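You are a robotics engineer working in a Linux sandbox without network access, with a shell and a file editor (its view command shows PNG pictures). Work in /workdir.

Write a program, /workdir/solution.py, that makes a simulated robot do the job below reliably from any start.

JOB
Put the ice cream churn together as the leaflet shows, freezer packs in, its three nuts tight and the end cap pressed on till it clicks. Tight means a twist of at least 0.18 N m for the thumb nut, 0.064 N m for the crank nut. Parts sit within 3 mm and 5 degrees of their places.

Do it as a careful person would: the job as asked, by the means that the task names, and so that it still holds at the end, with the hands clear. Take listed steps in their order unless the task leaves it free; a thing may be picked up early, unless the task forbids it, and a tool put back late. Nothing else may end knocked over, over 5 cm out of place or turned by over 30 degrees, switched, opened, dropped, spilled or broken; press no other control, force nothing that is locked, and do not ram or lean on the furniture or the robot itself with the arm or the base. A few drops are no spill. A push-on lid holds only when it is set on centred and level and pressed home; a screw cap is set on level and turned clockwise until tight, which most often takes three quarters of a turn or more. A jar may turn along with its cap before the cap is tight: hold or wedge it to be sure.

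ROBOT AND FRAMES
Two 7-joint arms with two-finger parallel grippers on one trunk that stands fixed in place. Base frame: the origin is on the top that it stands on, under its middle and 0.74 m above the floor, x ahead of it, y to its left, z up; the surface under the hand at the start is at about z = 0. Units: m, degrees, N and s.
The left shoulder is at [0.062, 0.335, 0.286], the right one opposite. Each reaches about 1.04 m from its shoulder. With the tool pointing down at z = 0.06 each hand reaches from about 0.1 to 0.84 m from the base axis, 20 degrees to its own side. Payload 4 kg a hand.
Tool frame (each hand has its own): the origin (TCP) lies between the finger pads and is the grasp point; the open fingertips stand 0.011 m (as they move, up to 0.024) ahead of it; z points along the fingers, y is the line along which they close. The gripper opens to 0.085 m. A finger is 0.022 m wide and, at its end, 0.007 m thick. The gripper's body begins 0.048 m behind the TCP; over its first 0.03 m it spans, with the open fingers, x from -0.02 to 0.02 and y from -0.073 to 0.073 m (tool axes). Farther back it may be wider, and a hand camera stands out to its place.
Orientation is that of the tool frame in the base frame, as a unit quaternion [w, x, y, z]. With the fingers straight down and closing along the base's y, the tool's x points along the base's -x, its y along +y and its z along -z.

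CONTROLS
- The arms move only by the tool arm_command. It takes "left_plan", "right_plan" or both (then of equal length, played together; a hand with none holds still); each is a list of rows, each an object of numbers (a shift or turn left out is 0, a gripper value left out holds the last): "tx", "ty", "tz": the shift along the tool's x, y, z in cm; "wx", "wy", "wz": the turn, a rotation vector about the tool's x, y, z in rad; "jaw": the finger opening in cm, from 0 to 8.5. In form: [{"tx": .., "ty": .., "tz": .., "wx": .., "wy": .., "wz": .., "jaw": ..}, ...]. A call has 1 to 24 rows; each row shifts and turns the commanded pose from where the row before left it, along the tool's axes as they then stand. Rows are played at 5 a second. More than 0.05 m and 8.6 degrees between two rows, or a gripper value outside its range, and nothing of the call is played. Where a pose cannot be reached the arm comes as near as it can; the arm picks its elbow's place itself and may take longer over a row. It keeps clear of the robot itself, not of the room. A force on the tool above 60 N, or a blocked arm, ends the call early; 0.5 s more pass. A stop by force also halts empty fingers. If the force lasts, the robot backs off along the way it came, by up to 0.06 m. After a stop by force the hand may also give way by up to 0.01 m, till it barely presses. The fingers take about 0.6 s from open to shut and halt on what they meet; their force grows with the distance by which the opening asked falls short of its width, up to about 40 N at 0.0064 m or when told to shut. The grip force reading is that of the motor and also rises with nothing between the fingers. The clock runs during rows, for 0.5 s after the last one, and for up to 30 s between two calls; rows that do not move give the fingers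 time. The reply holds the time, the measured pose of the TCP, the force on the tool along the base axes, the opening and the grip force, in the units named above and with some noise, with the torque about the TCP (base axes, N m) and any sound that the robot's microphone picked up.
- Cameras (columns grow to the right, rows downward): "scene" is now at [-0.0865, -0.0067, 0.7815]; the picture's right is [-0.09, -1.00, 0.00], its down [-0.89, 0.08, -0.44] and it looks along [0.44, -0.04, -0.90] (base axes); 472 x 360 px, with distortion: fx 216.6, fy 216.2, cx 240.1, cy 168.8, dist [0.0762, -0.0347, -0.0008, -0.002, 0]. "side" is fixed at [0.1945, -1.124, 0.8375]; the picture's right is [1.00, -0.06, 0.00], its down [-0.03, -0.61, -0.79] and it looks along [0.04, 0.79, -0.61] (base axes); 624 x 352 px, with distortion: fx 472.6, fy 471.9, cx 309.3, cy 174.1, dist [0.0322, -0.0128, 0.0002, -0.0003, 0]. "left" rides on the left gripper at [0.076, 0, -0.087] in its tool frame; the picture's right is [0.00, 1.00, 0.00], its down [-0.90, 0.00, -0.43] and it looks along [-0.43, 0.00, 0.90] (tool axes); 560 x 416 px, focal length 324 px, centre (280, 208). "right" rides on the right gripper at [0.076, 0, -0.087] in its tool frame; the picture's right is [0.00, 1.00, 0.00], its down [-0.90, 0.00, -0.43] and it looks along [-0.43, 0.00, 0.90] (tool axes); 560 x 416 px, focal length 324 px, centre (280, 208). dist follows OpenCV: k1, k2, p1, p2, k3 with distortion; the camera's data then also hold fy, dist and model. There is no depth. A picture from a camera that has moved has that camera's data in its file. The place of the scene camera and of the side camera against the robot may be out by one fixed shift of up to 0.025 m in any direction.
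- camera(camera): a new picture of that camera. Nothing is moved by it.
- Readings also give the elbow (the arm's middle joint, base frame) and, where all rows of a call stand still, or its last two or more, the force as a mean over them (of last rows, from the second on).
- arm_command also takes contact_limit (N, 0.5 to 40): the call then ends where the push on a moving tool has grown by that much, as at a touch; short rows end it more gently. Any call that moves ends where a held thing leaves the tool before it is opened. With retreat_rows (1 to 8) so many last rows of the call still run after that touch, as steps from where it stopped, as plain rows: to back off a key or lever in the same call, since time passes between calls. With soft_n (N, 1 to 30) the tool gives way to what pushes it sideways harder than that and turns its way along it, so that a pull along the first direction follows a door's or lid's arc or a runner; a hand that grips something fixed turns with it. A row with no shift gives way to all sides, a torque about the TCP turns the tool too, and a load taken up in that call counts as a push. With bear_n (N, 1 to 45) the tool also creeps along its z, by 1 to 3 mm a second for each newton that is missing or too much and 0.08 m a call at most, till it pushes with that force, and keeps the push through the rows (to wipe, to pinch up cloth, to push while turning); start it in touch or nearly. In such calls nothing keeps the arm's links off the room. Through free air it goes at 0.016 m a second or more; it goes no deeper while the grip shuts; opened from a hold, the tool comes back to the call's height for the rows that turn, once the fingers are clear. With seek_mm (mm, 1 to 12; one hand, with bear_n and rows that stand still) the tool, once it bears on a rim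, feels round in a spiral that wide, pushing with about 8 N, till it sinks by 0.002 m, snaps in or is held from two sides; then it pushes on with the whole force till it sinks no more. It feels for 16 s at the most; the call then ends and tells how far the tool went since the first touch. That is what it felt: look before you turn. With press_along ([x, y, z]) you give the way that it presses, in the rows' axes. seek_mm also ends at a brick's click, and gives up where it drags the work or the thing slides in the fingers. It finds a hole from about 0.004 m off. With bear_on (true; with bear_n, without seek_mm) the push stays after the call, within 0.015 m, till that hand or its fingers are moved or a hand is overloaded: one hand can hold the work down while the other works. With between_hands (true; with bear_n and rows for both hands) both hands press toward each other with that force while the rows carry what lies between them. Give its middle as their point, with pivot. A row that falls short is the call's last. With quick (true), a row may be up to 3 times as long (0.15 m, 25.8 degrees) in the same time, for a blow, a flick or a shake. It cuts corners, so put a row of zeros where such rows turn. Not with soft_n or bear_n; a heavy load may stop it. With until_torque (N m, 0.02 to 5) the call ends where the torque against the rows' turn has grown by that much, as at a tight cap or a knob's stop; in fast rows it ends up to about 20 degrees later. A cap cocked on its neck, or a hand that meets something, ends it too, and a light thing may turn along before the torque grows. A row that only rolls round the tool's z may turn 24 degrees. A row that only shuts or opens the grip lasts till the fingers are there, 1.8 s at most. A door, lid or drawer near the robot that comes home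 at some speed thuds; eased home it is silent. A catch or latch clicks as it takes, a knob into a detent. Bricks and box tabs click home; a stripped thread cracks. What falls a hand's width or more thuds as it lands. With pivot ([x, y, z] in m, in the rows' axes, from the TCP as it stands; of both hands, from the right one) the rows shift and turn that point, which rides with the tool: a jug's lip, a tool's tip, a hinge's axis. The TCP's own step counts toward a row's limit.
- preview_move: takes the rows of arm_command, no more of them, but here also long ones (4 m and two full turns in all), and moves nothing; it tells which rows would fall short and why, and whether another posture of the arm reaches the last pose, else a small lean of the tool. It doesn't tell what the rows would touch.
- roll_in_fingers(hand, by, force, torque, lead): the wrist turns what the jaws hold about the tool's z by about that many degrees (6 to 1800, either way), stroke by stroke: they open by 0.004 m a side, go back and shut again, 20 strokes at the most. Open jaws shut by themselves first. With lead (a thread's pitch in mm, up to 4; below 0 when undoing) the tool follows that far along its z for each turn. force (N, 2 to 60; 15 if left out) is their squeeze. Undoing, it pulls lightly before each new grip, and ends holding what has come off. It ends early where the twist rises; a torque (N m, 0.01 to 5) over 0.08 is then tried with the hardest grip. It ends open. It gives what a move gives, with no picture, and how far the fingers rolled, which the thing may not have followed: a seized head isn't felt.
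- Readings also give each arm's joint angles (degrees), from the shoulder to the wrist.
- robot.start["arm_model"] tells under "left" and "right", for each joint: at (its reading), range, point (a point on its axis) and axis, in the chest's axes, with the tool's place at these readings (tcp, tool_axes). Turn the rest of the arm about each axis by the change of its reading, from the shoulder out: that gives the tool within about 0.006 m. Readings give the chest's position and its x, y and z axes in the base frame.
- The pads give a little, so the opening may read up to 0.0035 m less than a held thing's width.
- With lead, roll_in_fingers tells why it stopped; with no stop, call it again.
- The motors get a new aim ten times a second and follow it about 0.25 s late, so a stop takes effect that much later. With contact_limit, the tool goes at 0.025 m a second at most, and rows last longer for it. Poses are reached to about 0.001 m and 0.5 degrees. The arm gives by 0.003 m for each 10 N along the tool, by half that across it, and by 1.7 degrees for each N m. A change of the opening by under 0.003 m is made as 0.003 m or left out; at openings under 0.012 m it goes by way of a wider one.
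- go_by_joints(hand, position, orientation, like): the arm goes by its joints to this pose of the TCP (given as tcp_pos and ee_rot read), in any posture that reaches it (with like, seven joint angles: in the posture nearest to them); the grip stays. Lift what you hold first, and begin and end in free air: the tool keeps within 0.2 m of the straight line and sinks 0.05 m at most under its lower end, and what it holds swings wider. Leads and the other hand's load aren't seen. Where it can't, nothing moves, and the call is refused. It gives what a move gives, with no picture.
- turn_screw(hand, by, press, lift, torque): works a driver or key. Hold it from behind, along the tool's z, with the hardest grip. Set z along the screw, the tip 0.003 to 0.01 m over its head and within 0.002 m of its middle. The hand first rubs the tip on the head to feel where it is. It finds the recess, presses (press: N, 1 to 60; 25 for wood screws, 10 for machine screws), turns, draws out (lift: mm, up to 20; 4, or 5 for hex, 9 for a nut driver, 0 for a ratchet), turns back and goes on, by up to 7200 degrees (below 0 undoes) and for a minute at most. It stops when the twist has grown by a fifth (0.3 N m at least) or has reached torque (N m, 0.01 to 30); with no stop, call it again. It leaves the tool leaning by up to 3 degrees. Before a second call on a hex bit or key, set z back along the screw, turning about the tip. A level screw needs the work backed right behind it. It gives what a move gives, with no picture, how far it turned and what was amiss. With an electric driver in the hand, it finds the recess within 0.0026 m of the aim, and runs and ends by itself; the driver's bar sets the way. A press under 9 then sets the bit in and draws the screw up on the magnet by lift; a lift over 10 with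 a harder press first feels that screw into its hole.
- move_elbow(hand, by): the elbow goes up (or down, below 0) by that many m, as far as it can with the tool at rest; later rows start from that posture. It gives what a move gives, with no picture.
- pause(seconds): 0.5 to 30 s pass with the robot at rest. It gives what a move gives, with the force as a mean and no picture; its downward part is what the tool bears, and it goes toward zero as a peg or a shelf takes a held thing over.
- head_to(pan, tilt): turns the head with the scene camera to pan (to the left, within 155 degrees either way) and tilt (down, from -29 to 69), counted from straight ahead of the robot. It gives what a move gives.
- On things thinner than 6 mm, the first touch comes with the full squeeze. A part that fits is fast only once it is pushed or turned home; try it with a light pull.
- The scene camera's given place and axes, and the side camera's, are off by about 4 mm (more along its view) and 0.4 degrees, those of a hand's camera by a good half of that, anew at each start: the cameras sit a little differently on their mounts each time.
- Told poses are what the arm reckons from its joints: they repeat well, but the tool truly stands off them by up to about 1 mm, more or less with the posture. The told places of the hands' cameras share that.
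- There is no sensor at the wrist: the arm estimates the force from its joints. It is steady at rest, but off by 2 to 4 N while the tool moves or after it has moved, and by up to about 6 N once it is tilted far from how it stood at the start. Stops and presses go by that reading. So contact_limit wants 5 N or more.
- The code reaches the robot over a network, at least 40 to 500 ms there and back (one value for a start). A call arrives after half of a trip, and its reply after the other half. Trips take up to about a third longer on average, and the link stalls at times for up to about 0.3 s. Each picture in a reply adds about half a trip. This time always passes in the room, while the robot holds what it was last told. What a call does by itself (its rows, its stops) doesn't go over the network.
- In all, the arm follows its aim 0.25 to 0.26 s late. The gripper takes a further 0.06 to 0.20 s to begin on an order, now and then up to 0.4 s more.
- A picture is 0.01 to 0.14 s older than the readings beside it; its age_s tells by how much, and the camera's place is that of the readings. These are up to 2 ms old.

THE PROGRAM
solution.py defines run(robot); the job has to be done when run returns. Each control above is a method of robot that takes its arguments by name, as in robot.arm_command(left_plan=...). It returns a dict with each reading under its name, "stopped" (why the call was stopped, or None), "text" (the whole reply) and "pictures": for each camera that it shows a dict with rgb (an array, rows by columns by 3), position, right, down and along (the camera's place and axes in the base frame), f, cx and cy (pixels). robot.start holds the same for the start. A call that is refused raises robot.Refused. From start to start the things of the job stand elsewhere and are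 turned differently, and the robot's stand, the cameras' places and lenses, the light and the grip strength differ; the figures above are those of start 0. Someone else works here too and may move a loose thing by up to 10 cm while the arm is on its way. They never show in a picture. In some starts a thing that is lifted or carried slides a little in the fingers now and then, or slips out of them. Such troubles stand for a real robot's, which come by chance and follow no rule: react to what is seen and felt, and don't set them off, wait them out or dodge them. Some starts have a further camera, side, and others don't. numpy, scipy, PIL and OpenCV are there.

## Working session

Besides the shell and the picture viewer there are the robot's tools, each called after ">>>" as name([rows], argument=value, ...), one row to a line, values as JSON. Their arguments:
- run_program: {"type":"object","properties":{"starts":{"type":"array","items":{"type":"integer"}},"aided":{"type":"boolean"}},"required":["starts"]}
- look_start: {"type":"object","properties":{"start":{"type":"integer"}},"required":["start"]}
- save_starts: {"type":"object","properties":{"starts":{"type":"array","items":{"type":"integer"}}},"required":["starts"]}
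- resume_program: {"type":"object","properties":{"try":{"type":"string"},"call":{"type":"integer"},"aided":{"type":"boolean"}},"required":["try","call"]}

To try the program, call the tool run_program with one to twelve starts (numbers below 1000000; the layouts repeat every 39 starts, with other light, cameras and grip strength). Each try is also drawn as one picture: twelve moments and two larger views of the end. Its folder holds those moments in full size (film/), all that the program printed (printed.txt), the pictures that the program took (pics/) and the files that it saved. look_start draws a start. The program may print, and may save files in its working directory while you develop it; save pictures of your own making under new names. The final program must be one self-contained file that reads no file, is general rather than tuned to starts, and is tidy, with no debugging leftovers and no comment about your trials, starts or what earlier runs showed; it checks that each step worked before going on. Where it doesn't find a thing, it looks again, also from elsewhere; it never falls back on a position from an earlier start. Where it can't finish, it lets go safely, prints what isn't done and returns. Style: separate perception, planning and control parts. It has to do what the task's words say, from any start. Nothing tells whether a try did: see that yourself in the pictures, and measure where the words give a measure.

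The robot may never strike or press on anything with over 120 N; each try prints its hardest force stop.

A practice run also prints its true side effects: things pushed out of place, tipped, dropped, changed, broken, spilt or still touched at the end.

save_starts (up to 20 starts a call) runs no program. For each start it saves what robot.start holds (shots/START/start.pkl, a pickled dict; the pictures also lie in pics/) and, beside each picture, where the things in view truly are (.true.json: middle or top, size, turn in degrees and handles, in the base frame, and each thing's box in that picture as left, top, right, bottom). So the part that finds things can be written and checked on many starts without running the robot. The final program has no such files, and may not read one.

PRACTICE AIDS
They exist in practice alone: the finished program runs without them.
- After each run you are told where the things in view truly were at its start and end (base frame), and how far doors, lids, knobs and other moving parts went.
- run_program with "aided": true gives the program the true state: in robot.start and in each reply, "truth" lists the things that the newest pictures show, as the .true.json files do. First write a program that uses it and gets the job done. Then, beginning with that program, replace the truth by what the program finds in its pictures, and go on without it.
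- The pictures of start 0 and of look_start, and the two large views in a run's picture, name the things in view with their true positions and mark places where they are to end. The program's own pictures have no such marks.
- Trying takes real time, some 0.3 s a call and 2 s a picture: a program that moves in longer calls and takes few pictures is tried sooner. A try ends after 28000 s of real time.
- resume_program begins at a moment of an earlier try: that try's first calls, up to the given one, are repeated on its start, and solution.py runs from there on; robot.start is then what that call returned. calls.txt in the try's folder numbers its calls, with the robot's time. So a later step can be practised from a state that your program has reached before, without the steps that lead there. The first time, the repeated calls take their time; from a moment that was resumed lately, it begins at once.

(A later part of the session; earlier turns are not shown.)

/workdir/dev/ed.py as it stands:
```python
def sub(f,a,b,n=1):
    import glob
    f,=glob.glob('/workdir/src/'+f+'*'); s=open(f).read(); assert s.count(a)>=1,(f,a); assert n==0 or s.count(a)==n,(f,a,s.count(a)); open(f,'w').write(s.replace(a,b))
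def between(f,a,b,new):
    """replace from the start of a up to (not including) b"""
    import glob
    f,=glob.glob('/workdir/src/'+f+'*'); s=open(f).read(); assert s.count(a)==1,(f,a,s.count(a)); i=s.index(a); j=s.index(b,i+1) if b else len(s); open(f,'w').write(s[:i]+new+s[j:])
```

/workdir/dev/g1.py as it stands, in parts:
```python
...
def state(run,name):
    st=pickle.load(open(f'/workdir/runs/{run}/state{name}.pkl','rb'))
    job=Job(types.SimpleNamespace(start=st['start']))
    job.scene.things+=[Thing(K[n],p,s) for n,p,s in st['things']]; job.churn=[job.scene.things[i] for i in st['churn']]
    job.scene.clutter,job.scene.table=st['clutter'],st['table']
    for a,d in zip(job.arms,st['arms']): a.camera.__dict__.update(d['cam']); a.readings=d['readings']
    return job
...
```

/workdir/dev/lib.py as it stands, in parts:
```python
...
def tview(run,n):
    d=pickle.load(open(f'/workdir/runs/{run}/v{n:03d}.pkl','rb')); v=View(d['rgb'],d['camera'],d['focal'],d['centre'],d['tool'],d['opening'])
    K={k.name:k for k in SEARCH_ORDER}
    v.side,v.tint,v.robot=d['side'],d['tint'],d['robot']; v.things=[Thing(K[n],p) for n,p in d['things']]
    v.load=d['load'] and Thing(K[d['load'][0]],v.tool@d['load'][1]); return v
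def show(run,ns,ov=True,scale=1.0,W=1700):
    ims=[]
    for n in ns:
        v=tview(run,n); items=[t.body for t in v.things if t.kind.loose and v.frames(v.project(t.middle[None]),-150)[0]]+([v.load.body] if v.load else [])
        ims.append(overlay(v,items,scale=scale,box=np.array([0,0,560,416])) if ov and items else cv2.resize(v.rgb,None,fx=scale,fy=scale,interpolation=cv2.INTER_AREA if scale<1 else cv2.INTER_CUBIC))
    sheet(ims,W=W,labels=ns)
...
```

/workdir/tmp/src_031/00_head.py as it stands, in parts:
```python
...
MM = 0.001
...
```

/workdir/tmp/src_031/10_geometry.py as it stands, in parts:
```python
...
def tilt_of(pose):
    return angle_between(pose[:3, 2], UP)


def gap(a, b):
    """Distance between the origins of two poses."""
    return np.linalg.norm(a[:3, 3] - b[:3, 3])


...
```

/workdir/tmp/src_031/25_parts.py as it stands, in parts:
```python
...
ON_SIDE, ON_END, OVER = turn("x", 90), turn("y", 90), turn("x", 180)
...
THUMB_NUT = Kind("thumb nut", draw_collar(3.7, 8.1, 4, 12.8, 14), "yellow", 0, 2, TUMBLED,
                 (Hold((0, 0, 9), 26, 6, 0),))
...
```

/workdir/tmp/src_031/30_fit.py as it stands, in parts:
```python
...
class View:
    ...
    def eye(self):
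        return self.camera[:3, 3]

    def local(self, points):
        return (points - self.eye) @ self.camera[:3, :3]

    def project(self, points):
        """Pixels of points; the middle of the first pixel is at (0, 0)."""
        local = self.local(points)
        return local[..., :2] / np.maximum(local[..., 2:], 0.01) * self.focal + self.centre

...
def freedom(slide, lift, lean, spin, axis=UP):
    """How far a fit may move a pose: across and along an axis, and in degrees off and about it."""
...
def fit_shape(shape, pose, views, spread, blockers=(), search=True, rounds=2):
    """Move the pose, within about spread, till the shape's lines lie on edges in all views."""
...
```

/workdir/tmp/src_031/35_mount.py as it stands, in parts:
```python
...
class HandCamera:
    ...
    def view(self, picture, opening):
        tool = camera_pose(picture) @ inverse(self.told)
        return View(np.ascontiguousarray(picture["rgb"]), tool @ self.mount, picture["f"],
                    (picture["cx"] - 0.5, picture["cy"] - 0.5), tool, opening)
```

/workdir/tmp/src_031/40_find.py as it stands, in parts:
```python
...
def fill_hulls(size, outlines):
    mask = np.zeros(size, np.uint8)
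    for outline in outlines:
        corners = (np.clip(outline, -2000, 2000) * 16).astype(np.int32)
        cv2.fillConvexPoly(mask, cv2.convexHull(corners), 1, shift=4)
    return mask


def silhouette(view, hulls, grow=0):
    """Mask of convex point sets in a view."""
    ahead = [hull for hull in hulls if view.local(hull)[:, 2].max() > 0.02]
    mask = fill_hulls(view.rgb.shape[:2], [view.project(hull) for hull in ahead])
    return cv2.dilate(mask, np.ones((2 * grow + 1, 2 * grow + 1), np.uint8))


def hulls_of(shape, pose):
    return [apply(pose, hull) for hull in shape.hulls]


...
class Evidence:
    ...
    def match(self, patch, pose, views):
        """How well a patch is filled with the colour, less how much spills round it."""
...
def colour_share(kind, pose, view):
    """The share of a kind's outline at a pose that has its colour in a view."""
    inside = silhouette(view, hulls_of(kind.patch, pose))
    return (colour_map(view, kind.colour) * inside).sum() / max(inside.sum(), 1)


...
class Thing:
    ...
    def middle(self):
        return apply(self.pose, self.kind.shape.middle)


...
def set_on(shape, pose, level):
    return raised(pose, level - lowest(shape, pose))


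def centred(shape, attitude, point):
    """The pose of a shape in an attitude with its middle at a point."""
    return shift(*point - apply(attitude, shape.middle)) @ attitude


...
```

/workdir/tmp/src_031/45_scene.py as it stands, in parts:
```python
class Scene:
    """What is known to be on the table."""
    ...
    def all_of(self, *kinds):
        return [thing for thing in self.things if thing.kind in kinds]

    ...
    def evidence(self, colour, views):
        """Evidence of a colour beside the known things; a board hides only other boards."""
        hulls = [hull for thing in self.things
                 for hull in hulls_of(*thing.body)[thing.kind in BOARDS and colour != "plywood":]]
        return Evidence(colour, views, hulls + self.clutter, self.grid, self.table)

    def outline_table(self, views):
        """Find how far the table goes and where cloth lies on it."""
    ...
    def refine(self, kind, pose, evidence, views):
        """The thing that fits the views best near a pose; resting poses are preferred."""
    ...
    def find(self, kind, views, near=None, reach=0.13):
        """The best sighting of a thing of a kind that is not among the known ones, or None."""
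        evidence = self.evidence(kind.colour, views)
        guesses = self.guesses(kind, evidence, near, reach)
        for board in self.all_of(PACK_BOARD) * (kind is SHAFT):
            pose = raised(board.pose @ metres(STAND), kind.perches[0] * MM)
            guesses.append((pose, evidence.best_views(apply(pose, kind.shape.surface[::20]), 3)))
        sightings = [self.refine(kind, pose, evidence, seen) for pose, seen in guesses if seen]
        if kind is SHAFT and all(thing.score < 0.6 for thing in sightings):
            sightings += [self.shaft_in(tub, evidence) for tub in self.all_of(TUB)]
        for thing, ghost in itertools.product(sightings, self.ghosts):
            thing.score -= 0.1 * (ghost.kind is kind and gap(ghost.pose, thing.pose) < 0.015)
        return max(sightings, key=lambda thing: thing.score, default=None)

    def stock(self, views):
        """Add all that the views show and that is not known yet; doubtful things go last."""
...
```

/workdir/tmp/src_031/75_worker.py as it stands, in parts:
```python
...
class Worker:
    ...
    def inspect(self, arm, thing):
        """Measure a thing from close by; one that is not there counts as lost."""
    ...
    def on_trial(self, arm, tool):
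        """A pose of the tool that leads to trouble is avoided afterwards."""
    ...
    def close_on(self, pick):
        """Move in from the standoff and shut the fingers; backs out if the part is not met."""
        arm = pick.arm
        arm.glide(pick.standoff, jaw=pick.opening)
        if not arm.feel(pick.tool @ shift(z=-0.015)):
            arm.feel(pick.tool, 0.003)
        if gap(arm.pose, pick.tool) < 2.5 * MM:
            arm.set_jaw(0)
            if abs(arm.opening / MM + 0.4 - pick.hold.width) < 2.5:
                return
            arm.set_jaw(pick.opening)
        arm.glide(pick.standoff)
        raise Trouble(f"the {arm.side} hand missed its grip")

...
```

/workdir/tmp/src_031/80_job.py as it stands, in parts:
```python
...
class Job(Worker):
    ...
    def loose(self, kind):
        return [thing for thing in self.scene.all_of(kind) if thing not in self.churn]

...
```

```bash
cd /workdir; awk '/update v73/{p=1} p&&!/refit/{print substr($0,1,200)}' runs/031_start157/log.txt | head -24; for s in 163 175 183 157; do grep -B6 -A5 "missed its grip" runs/031_start$s/log.txt | grep -v refit | cut -c1-150; echo; done; awk '/^== step 18/{p=1} p&&!/refit/{print substr($0,1,160)}' runs/031_start181/log.txt; cd dev; export OMP_NUM_THREADS=1 OPENBLAS_NUM_THREADS=1; python -c "
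from lib import *
show('031_start157',[71,72,73,77,78,79],scale=1.0)
"
```

```text
  update v73 thumb nut False [0.0 0.0 0.0][0.0 0.0 0.0] tilt 180 score 0.884
  TROUBLE 382 v73 the thumb nut is not where it was
  found v77 thumb nut [390.2 128.5 7.0] tilt 6.56e-05 0.792
== step 13 thumb nut call 392 t 943 real 1557 rss 250
  plan left [390.2 128.5 7.0] pitch -30 hold 0 cost 4.58 to [390.0 440.0 8.0] tilt 0 13.0s
  update v78 thumb nut False [0.0 0.0 0.0][0.0 0.0 0.0] tilt 6.56e-05 score 0.792
  update v79 thumb nut True [2.4 2.3 -0.0][0.0 -0.0 0.0] tilt 0.000228 score 0.687
  plan left [392.6 130.8 7.0] pitch -30 hold 0 cost 4.7 to [390.0 440.0 8.0] tilt 0 12.6s
  close left w 26.1
  grip 403 w 26.1 [-0.2 0.2 -0.3][0.1 -0.1 0.1]
  # 405 go_b l {} F [-1.8 3.7 1.1]  heard: thud|stopped (left hand): the held thing left the tool; the commanded pose is now the measured one
  TROUBLE 405 v79 the thumb nut slipped out of the fingers
  swing left [-1.2 38.2 -0.9 85.8 -4.1 85.1 -9.5] [-18.4 36.9 0.0 89.6 -0.7 83.4 -1.5]
  # 406 arm_ l {'contact_limit': 7} F [-0.6 -1.4 0.1]  heard: thud, thud
  TROUBLE 477 v111 the thumb nut is nowhere to be seen
== step 13 thumb nut call 477 t 1093 real 1743 rss 279
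  TROUBLE 541 v139 the thumb nut is nowhere to be seen
== step 13 thumb nut call 541 t 1190 real 1836 rss 282
  TROUBLE 605 v167 the thumb nut is nowhere to be seen
== step 13 thumb nut call 605 t 1287 real 1930 rss 285
  TROUBLE 669 v195 the thumb nut is nowhere to be seen
== step 13 thumb nut call 669 t 1385 real 2022 rss 289
  TROUBLE 733 v223 the thumb nut is nowhere to be seen
== end 735 t 1491 real 2115 rss 289
  measure v19 shaft [0.2 -0.2 -0.7][-0.1 -0.1 0.2] sup 0.776 179
== step 3 paddle call 70 t 157 real 316 rss 207
  plan left [348.3 -149.1 22.0] pitch 0 hold 0 cost 0.718 final 0.5s
  update v20 paddle True [1.4 1.9 0.0][-0.0 -0.0 0.2] tilt 0.000102 score 0.719
  plan left [349.8 -147.2 22.0] pitch 0 hold 0 cost 0.685 final 0.3s
  TROUBLE 80 v20 the left hand missed its grip
  close left w 32
== step 3 paddle call 80 t 175 real 332 rss 207
  plan left [349.8 -147.2 22.0] pitch 0 hold 0 cost 0.775 final 0.5s
  update v21 paddle True [51.6 -12.9 -0.0][0.0 0.0 -3.8] tilt 0.000236 score 0.793
  plan left [401.3 -160.2 22.0] pitch 0 hold 0 cost 0.719 final 0.3s

  measure v18 shaft [0.4 -0.2 -1.2][-0.2 -0.2 0.6] sup 0.723 173
== step 3 paddle call 67 t 147 real 333 rss 207
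  plan left [415.9 18.4 22.0] pitch 0 hold 0 cost 0.897 final 0.6s
  update v19 paddle True [-0.7 0.2 0.0][-0.0 -0.0 0.2] tilt 0.000126 score 0.658
  plan left [415.2 18.5 22.0] pitch 0 hold 0 cost 0.823 final 0.3s
  TROUBLE 77 v19 the left hand missed its grip
  close left w 32
== step 3 paddle call 77 t 164 real 348 rss 207
  plan left [315.5 16.8 22.0] pitch 0 hold 0 cost 0.904 final 0.6s
  update v20 paddle True [-0.3 0.3 -0.0][-0.0 0.0 0.1] tilt 0.000176 score 0.633
  plan left [315.1 17.1 22.0] pitch 0 hold 0 cost 0.826 final 0.2s

  measure v19 shaft [-0.2 -0.1 -0.4][-0.1 -0.0 -0.2] sup 0.878 175
== step 3 paddle call 71 t 162 real 323 rss 213
  plan left [415.4 -17.2 22.0] pitch 0 hold 0 cost 1.39 final 0.7s
  update v20 paddle True [-0.8 0.3 -0.0][-0.0 0.0 0.1] tilt 0.000376 score 0.846
  plan left [414.6 -16.9 22.0] pitch 0 hold 0 cost 1.31 final 0.3s
  TROUBLE 81 v20 the left hand missed its grip
  close left w 32
== step 3 paddle call 81 t 180 real 339 rss 213
  plan left [316.7 -32.1 22.0] pitch 0 hold 0 cost 1.38 final 0.7s
  update v21 paddle True [-1.0 0.5 -0.0][-0.0 0.0 -0.1] tilt 0.000241 score 0.839
  plan left [315.7 -31.6 22.0] pitch 0 hold 0 cost 1.29 final 0.3s

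  measure v24 paddle [0.1 0.3 -0.0][0.0 0.2 -0.3] sup 0.662 214
== step 5 paddle call 105 t 218 real 412 rss 207
  plan left [240.1 -159.6 22.0] pitch 0 hold 0 cost 0.771 final 0.2s
  update v25 paddle True [-0.6 -0.2 0.0][0.0 0.0 -0.2] tilt 4.05e-05 score 0.848
  plan left [239.5 -159.8 22.0] pitch 0 hold 0 cost 0.719 final 0.2s
  TROUBLE 115 v25 the left hand missed its grip
  close left w 32
== step 5 paddle call 115 t 236 real 426 rss 207
  plan left [239.5 -159.8 22.0] pitch 0 hold 0 cost 0.809 final 0.2s
  update v26 paddle True [89.8 22.1 0.0][-0.0 0.0 -4.7] tilt 0.000256 score 0.798
  plan left [329.4 -137.7 22.0] pitch 0 hold 0 cost 0.772 final 0.2s

== step 18 end cap call 469 t 1435 real 3069 rss 270
  plan right [370.5 -490.2 15.1] pitch 0 hold 0 cost 0.813 final 0.3s
  update v84 end cap True [0.5 -0.2 -0.0][0.0 0.0 -0.0] tilt 6.83e-05 score 0.767
  plan right [371.1 -490.4 15.1] pitch 0 hold 0 cost 0.773 final 0.3s
  TROUBLE 479 v84 the right hand missed its grip
  close right w 32
== step 18 end cap call 479 t 1454 real 3086 rss 270
  plan right [371.1 -490.4 15.1] pitch 0 hold 0 cost 0.803 final 0.3s
  update v85 end cap False [0.0 0.0 0.0][0.0 0.0 0.0] tilt 6.83e-05 score 0.767
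  update v86 end cap False [0.0 0.0 0.0][0.0 0.0 0.0] tilt 6.83e-05 score 0.767
  TROUBLE 484 v86 the end cap is not where it was
  found v90 end cap [312.7 -430.7 15.1] tilt 4.19e-05 0.797
== step 18 end cap call 494 t 1474 real 3105 rss 270
  plan right [312.7 -430.7 15.1] pitch 0 hold 0 cost 2.47 final 0.3s
  update v91 end cap True [0.4 -0.2 0.0][0.0 -0.0 -0.0] tilt 0.0001 score 0.766
  plan right [313.1 -430.9 15.1] pitch 0 hold 0 cost 2.25 final 0.3s
  close right w 17.6
  grip 501 w 17.6 [-0.3 0.1 0.1][0.2 -0.0 0.1]
  inhand v92 [0.7 0.1 -0.7][-0.0 -1.4 -0.0] sup 0.647 116
  # 509 arm_ r {'contact_limit': 7} F [-2.8 0.7 2.6]  stopped in row 7 (right hand): the force on the tool changed by as much as was asked; the commanded pose n
  lower True short 1.13 [0.1 0.9 1.1][0.1 -0.1 0.0]
  # 510 arm_ r {'bear_n': 20} F [-0.3 2.5 19.5]  heard: snap
  press 20 True [1.9 2.7 -4.6][0.6 -0.5 0.1] [-0.8 3.7 12.9]
  measure v93 end cap [-0.2 -0.4 4.3][0.4 -1.6 -0.0] sup 0.65 97
== end 516 t 1512 real 3178 rss 270
```

View /workdir/tmp/m.png

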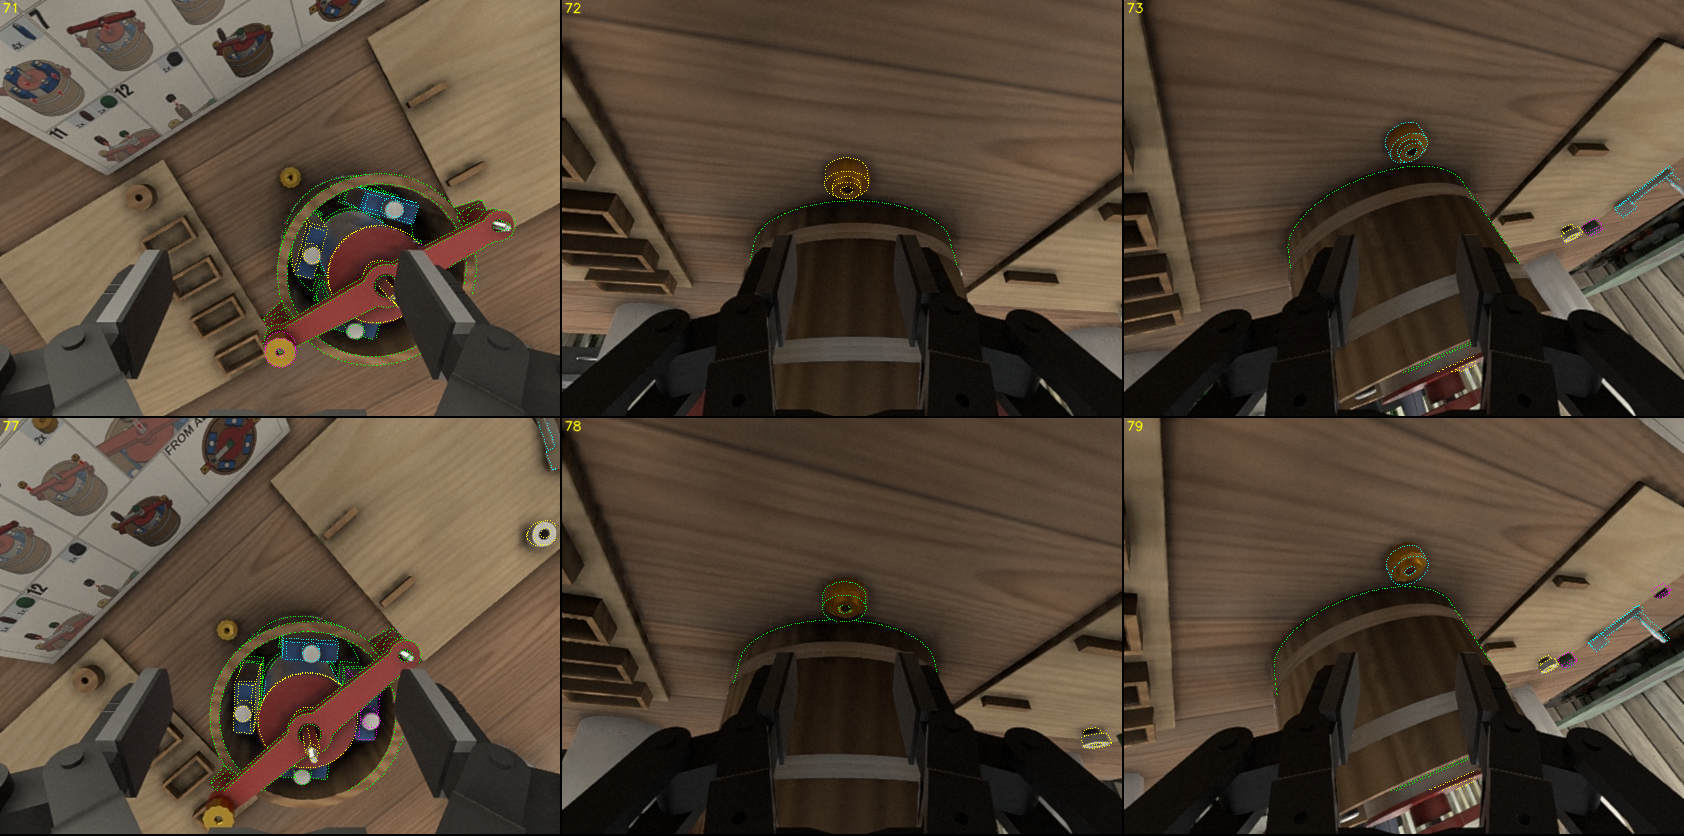

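```bash
cd /workdir/dev; export OMP_NUM_THREADS=1 OPENBLAS_NUM_THREADS=1; sed -n 1,150p ../src/40_find.py; cat > c5.py <<'E'
from g1 import *
run='031_start157'; job=state(run,'13r'); sc=job.scene
t=job.loose(THUMB_NUT)[0]; sc.things.remove(t); ims=[]
for ns in ([71],[72],[72,73],[78],[79]):
    views=[tview(run,n) for n in ns]; ev=sc.evidence('yellow',views)
    for a in (np.eye(4),OVER):
        p=set_on(t.kind.shape,centred(t.kind.shape,a,t.middle),0)
        r=sc.refine(t.kind,p,ev,views); f=fit_shape(t.kind.shape,r.pose,views,freedom(1e-4,1e-5,.01,.01))
        print(ns,round(tilt_of(r.pose)),r.middle,round(r.score,2),round(f.support,2),round(ev.match(t.kind.patch,r.pose,views),2),round(colour_share(t.kind,r.pose,views[-1]),2))
    v=views[-1]; m=silhouette(v,hulls_of(t.kind.shape,r.pose))
    u=v.project(t.middle[None])[0].astype(int); print('  rgb',np.percentile(v.rgb[u[1]-10:u[1]+10,u[0]-10:u[0]+10].reshape(-1,3),[25,50,75],axis=0).tolist(),'table',v.rgb[u[1]-40:u[1]-30,u[0]-10:u[0]+10].mean((0,1)),v.tint)
E
python c5.py
```

```text
# ======================================================================================
# Perception: finding things by colour, outline and edges
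# ======================================================================================

def ramp(values, start, end):
    return np.clip((values - start) / (end - start), 0, 1)


def neutral(a, b):
    return ramp(a + b, -0.14, -0.28) * ramp(a + b, -0.8, -0.65)


COLOURS = {
    "wood": lambda a, b, light, dip: ramp(np.hypot(a + 0.03, b), 0.2, 0.13),
    "print": lambda a, b, light, dip: ramp(np.hypot(a + 0.03, b), 0.13, 0.2),
    "plywood": lambda a, b, light, dip: ramp(a - b, -0.035, -0.07)
    * ramp(np.hypot(a, b), 0.2, 0.14),
    "grey": lambda a, b, light, dip: neutral(a, b),
    "pale": lambda a, b, light, dip: neutral(a, b) * ramp(light, -0.7, -0.3),
    "black": lambda a, b, light, dip: neutral(a - 0.08, b) * ramp(light, -0.2, -0.5)
    * ramp(dip, 0.15, 0.4),
    "brown": lambda a, b, light, dip: ramp(1.5 * a - 0.5 * b, 0.05, 0.11) * ramp(a - b, 0.3, 0.2)
    * ramp(dip, 0.0, 0.15),
    "red": lambda a, b, light, dip: ramp(a - b, 0.2, 0.4),
    "yellow": lambda a, b, light, dip: ramp(b - a, 0.22, 0.42) * ramp(a, -0.3, -0.2),
    "green": lambda a, b, light, dip: ramp(a, -0.25, -0.45) * ramp(b - 0.25 * a, -0.04, 0.06),
    "blue": lambda a, b, light, dip: ramp(a + b, -0.5, -0.75) * ramp(b - 0.25 * a, -0.16, -0.24),
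    "teal": lambda a, b, light, dip: ramp(a, -0.35, -0.5)
    * ramp(abs(b - 0.25 * a + 0.11), 0.11, 0.07),
}


def tones(rgb):
    """Red against green, green against blue and brightness, all as logarithms."""
    logs = np.log(cv2.GaussianBlur(rgb.astype(np.float32), (0, 0), 0.6) + 4)
    return cv2.transform(logs, np.float32([[1, -1, 0], [0, 1, -1], [1 / 3, 1 / 3, 1 / 3]]))


def table_tint(views):
    """The commonest warm tint in pictures of the table, which sets a camera's white balance."""
    tints = np.concatenate([tones(view.rgb)[::4, ::4, :2].reshape(-1, 2) for view in views])
    counts, a, b = np.histogram2d(*tints.T, bins=50, range=[(0.1, 0.45), (0.1, 0.45)])
    row, column = np.unravel_index(cv2.GaussianBlur(counts, (0, 0), 2).argmax(), counts.shape)
    return np.median(tints[np.linalg.norm(tints - [a[row], b[column]], axis=1) < 0.04], axis=0)


@lru_cache(maxsize=60)
def colour_map(view, colour):
    """How much each pixel of a view has a colour, from 0 to 1, measured against the table."""
    a, b, light = cv2.split(tones(view.rgb) - np.float32([*view.tint, 0]))
    wood = np.hypot(a + 0.04, b) < 0.1
    light -= np.median(light[wood] if wood.mean() > 0.02 else light)
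    width = int(0.035 * view.focal / max(view.eye[2] - 0.02, 0.1)) | 1
    dip = cv2.morphologyEx(light, cv2.MORPH_BLACKHAT, np.ones((width, width), np.uint8))
    return COLOURS[colour](a, b, light, dip).astype(np.float32)


def fill_hulls(size, outlines):
    mask = np.zeros(size, np.uint8)
    for outline in outlines:
        corners = (np.clip(outline, -2000, 2000) * 16).astype(np.int32)
        cv2.fillConvexPoly(mask, cv2.convexHull(corners), 1, shift=4)
    return mask


def silhouette(view, hulls, grow=0):
    """Mask of convex point sets in a view."""
    ahead = [hull for hull in hulls if view.local(hull)[:, 2].max() > 0.02]
    mask = fill_hulls(view.rgb.shape[:2], [view.project(hull) for hull in ahead])
    return cv2.dilate(mask, np.ones((2 * grow + 1, 2 * grow + 1), np.uint8))


def hulls_of(shape, pose):
    return [apply(pose, hull) for hull in shape.hulls]


class Grid:
    """Square cells in a level plane about a middle point; columns run along x and rows along y."""

    def __init__(self, middle, half, cell):
        counts = np.ceil(np.broadcast_to(half, 2) / cell).astype(int)
        self.cell, self.size = cell, tuple(2 * counts[::-1] + 1)
        self.corner = np.array(middle, float) - np.r_[counts * cell, 0]

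    def point(self, row, column):
        return self.corner + np.array([column, row, 0]) * self.cell

    def peak(self, values):
        return self.point(*np.unravel_index(values.argmax(), values.shape))

    def _mapping(self, view):
        rays = view.camera[:3, :3].T @ np.c_[np.eye(3)[:, :2] * self.cell, self.corner - view.eye]
        return np.r_[rays[:2] * view.focal + np.outer(view.centre, rays[2]), rays[2:]]

    def sample(self, view, image):
        """An image of a view, laid onto the plane."""
        return cv2.warpPerspective(image, self._mapping(view), self.size[::-1],
                                   flags=cv2.INTER_LINEAR | cv2.WARP_INVERSE_MAP)

    def show(self, view, values):
        """Values of the cells as they appear in a view."""
        return cv2.warpPerspective(values, self._mapping(view), view.rgb.shape[1::-1])

    def shadow(self, hulls, eye):
        """The cells that convex point sets cover as seen from the eye."""
        rays = [hull - eye for hull in hulls]
        cast = [eye + ray * (self.corner[2] - eye[2]) / np.minimum(ray[:, 2:], -0.02)
                for ray in rays]
        return fill_hulls(self.size, [(hull - self.corner)[:, :2] / self.cell for hull in cast])


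class Evidence:
    """Where a colour shows in some views, within the table and beside known bodies."""

    def __init__(self, colour, views, hulls, grid, table):
        self.views = list(views)
        self.open = {view: (grid.show(view, table) > silhouette(view, hulls + view.robot, 2))
                     .astype(np.float32) for view in views}
        self.colour = {view: colour_map(view, colour) * self.open[view] for view in views}

    def share(self, grid):
        """For each cell, the share of the views that show the colour there."""
        seen = sum(grid.sample(view, self.open[view]) for view in self.views)
        return sum(grid.sample(view, self.colour[view]) for view in self.views) / (seen + 0.3)

    def best_views(self, points, count):
        """The nearest views among those that show most of the points."""
        def merit(view):
            pixels = view.project(points)
            column, row = pixels[view.frames(pixels)].astype(int).T
            distance = np.linalg.norm(points.mean(0) - view.eye)
            return self.open[view][row, column].sum() / len(points) / distance
        merits = {view: merit(view) for view in self.views}
        ranked = sorted(self.views, key=merits.get, reverse=True)
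        return [view for view in ranked[:count] if merits[view] > 0.15 * merits[ranked[0]]]

    def match(self, patch, pose, views):
        """How well a patch is filled with the colour, less how much spills round it."""
        totals = np.zeros((2, 2))
        for view in views:
            inside = silhouette(view, hulls_of(patch, pose))
            near, far = (cv2.dilate(inside, np.ones((n, n), np.uint8)) for n in (3, 9))
            for total, mask in zip(totals, (inside > 0, far > near)):
                seen = max(self.open[view][mask].sum(), 0.5 * mask.sum())
                total += self.colour[view][mask].sum(), seen
        filled, spilt = totals[:, 0] / (totals[:, 1] + 15)
        return filled - spilt

[71] 0 [0.3901 0.1285 0.007 ] 0.91 0.84 0.92 0.97
[71] 180 [0.3899 0.1284 0.007 ] 0.9 0.8 0.92 0.97
  rgb [[83.5, 62.0, 25.0], [105.5, 82.0, 32.0], [118.25, 94.0, 37.0]] table [94.935 75.75  58.075] [0.2338 0.2473]
[72] 0 [0.3945 0.1279 0.007 ] 0.03 0.56 0.0 0.85
[72] 180 [0.3898 0.1274 0.0069] 0.05 0.69 0.0 0.89
  rgb [[69.75, 39.0, 0.0], [81.5, 47.0, 2.0], [93.0, 56.0, 4.0]] table [82.97  65.385 50.66 ] [0.2338 0.2473]
[72, 73] 0 [0.3936 0.1303 0.007 ] 0.03 0.52 0.0 0.86
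[72, 73] 180 [0.3897 0.1274 0.0068] 0.05 0.72 0.0 0.9
  rgb [[66.0, 38.0, 0.0], [75.0, 45.0, 4.0], [83.0, 53.0, 10.0]] table [85.915 67.44  51.775] [0.2338 0.2473]
[78] 0 [0.3942 0.1286 0.007 ] 0.03 0.64 0.0 0.86
[78] 180 [0.3897 0.1275 0.0069] 0.05 0.7 0.0 0.9
  rgb [[60.0, 33.0, 0.0], [72.0, 41.0, 2.0], [83.0, 49.0, 4.0]] table [73.47  57.595 44.28 ] [0.2338 0.2473]
[79] 0 [0.3926 0.1309 0.007 ] 0.77 0.65 0.85 0.86
[79] 180 [0.3895 0.1276 0.007 ] 0.84 0.72 0.88 0.89
  rgb [[78.0, 46.0, 1.0], [84.0, 51.0, 5.0], [94.0, 60.0, 12.0]] table [94.07  74.425 57.73 ] [0.2338 0.2473]
```

```bash
cd /workdir/dev; export OMP_NUM_THREADS=1 OPENBLAS_NUM_THREADS=1; cat > c6.py <<'E'
from g1 import *
run='031_start157'; job=state(run,'13r'); sc=job.scene
t=job.loose(THUMB_NUT)[0]; sc.things.remove(t); ims=[]
for n in (72,73,78,79):
    v=tview(run,n); u=v.project(t.middle[None])[0].astype(int)
    print(n,'table',sc.grid.show(v,sc.table)[u[1],u[0]],[(o.kind.name,i,v.local(h)[:,2].min().round(3)) for o in sc.things for i,h in enumerate(hulls_of(*o.body)) if silhouette(v,[h],2)[u[1],u[0]]],[(i,v.local(h)[:,2].min().round(3)) for i,h in enumerate(v.robot+sc.clutter) if silhouette(v,[h],2)[u[1],u[0]]])
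E
python c6.py
```

```text
72 table 1 [('leaflet', 0, np.float64(-0.19))] []
73 table 1 [('leaflet', 0, np.float64(-0.203))] []
78 table 1 [('leaflet', 0, np.float64(-0.2))] []
79 table 1 [] []
```

```bash
cd /workdir/dev; export OMP_NUM_THREADS=1 OPENBLAS_NUM_THREADS=1; python - <<'E'
from ed import *
sub('40','np.clip(outline, -2000, 2000)','np.clip(outline, -30000, 30000)')
between('40','def silhouette','    return cv2.dilate(mask, np.ones((2 * grow','''def piece_ahead(view, hull):
    """The piece of a convex point set that lies in front of a camera."""
    depth = view.local(hull)[:, 2] - 0.02
    front, back = np.nonzero(np.outer(depth > 0, depth <= 0))
    share = depth[front] / (depth[front] - depth[back])
    return np.r_[hull[depth > 0], hull[front] + share[:, None] * (hull[back] - hull[front])]


def silhouette(view, hulls, grow=0):
    """Mask of convex point sets in a view."""
    pieces = [piece_ahead(view, hull) for hull in hulls]
    mask = fill_hulls(view.rgb.shape[:2], [view.project(piece) for piece in pieces if len(piece)])
''')
sub('45','''            thing.score -= 0.1 * (ghost.kind is kind and gap(ghost.pose, thing.pose) < 0.015)
''','''            if ghost.kind is kind and np.linalg.norm(ghost.middle - thing.middle) < 0.015:
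                thing.score -= 0.1
''')
E
python c6.py; python c5.py | grep -v rgb; cat > c7.py <<'E'
from g1 import *
for run in sys.argv[1:]:
    job=state(run,'01'); old=job.scene; sc=Scene(); views=[tview(run,n) for n in range(1,13)]
    views=[v for v in views if not v.things]
    for v in views: v.tint=job.arms[v.side=='right'].camera.tint
    t0=time.process_time(); sc.outline_table(views); sc.stock(views)
    d=[min([np.linalg.norm(o.middle-t.middle) for o in sc.all_of(t.kind)]+[1])/MM for t in old.things]
    print(run,len(views),len(old.things),len(sc.things),round(max(d),1),old.things[int(np.argmax(d))].kind.name,round(time.process_time()-t0))
E
(python c7.py 031_start157 031_start186 031_start194 &  python c7.py 031_start181 031_start177 031_start185; wait)
```

```text
72 table 1 [] []
73 table 1 [] []
78 table 1 [] []
79 table 1 [] []
[71] 0 [0.3901 0.1285 0.007 ] 0.91 0.84 0.92 0.97
[71] 180 [0.3899 0.1284 0.007 ] 0.9 0.8 0.92 0.97
[72] 0 [0.3945 0.1279 0.007 ] 0.73 0.56 0.84 0.85
[72] 180 [0.3898 0.1274 0.0069] 0.83 0.69 0.88 0.89
[72, 73] 0 [0.3936 0.1303 0.007 ] 0.69 0.52 0.83 0.86
[72, 73] 180 [0.3897 0.1274 0.0068] 0.86 0.72 0.89 0.9
[78] 0 [0.3942 0.1286 0.007 ] 0.77 0.64 0.85 0.86
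[78] 180 [0.3897 0.1275 0.0069] 0.84 0.7 0.89 0.9
[79] 0 [0.3926 0.1309 0.007 ] 0.77 0.65 0.85 0.86
[79] 180 [0.3895 0.1276 0.007 ] 0.84 0.72 0.88 0.89
031_start181 12 22 22 0.0 tub 30
031_start177 12 22 22 0.0 tub 31
031_start185 12 22 22 0.0 tub 30
031_start157 12 22 22 0.0 tub 29
031_start186 12 22 22 0.0 tub 32
031_start194 12 22 22 0.0 tub 31
```

```bash
cd /workdir/dev; python - <<'E'
from ed import *
sub('75','''        arm = pick.arm
        with self.on_trial(arm, pick.tool):
            self.close_on(pick)
        in_hand''','''        """Take a thing into a hand; one that is missed may have been moved and is looked at anew."""
        arm = pick.arm
        try:
            with self.on_trial(arm, pick.tool):
                self.close_on(pick)
        except Trouble:
            self.inspect(arm, thing)
            raise
        in_hand''')
E
cd ..; awk 'length>100' src/*.py; sed -i 's/Take a thing into a hand; one that is missed may have been moved and is looked at anew/Take a thing into a hand; a missed one may have been moved and is looked at anew/' src/75_worker.py; awk 'length>100' src/*.py; ./build.sh dev/trace.py; python -m py_compile solution.py; rm -rf tmp/src_032; cp -r src tmp/src_032
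```

```text
        """Take a thing into a hand; one that is missed may have been moved and is looked at anew."""
```

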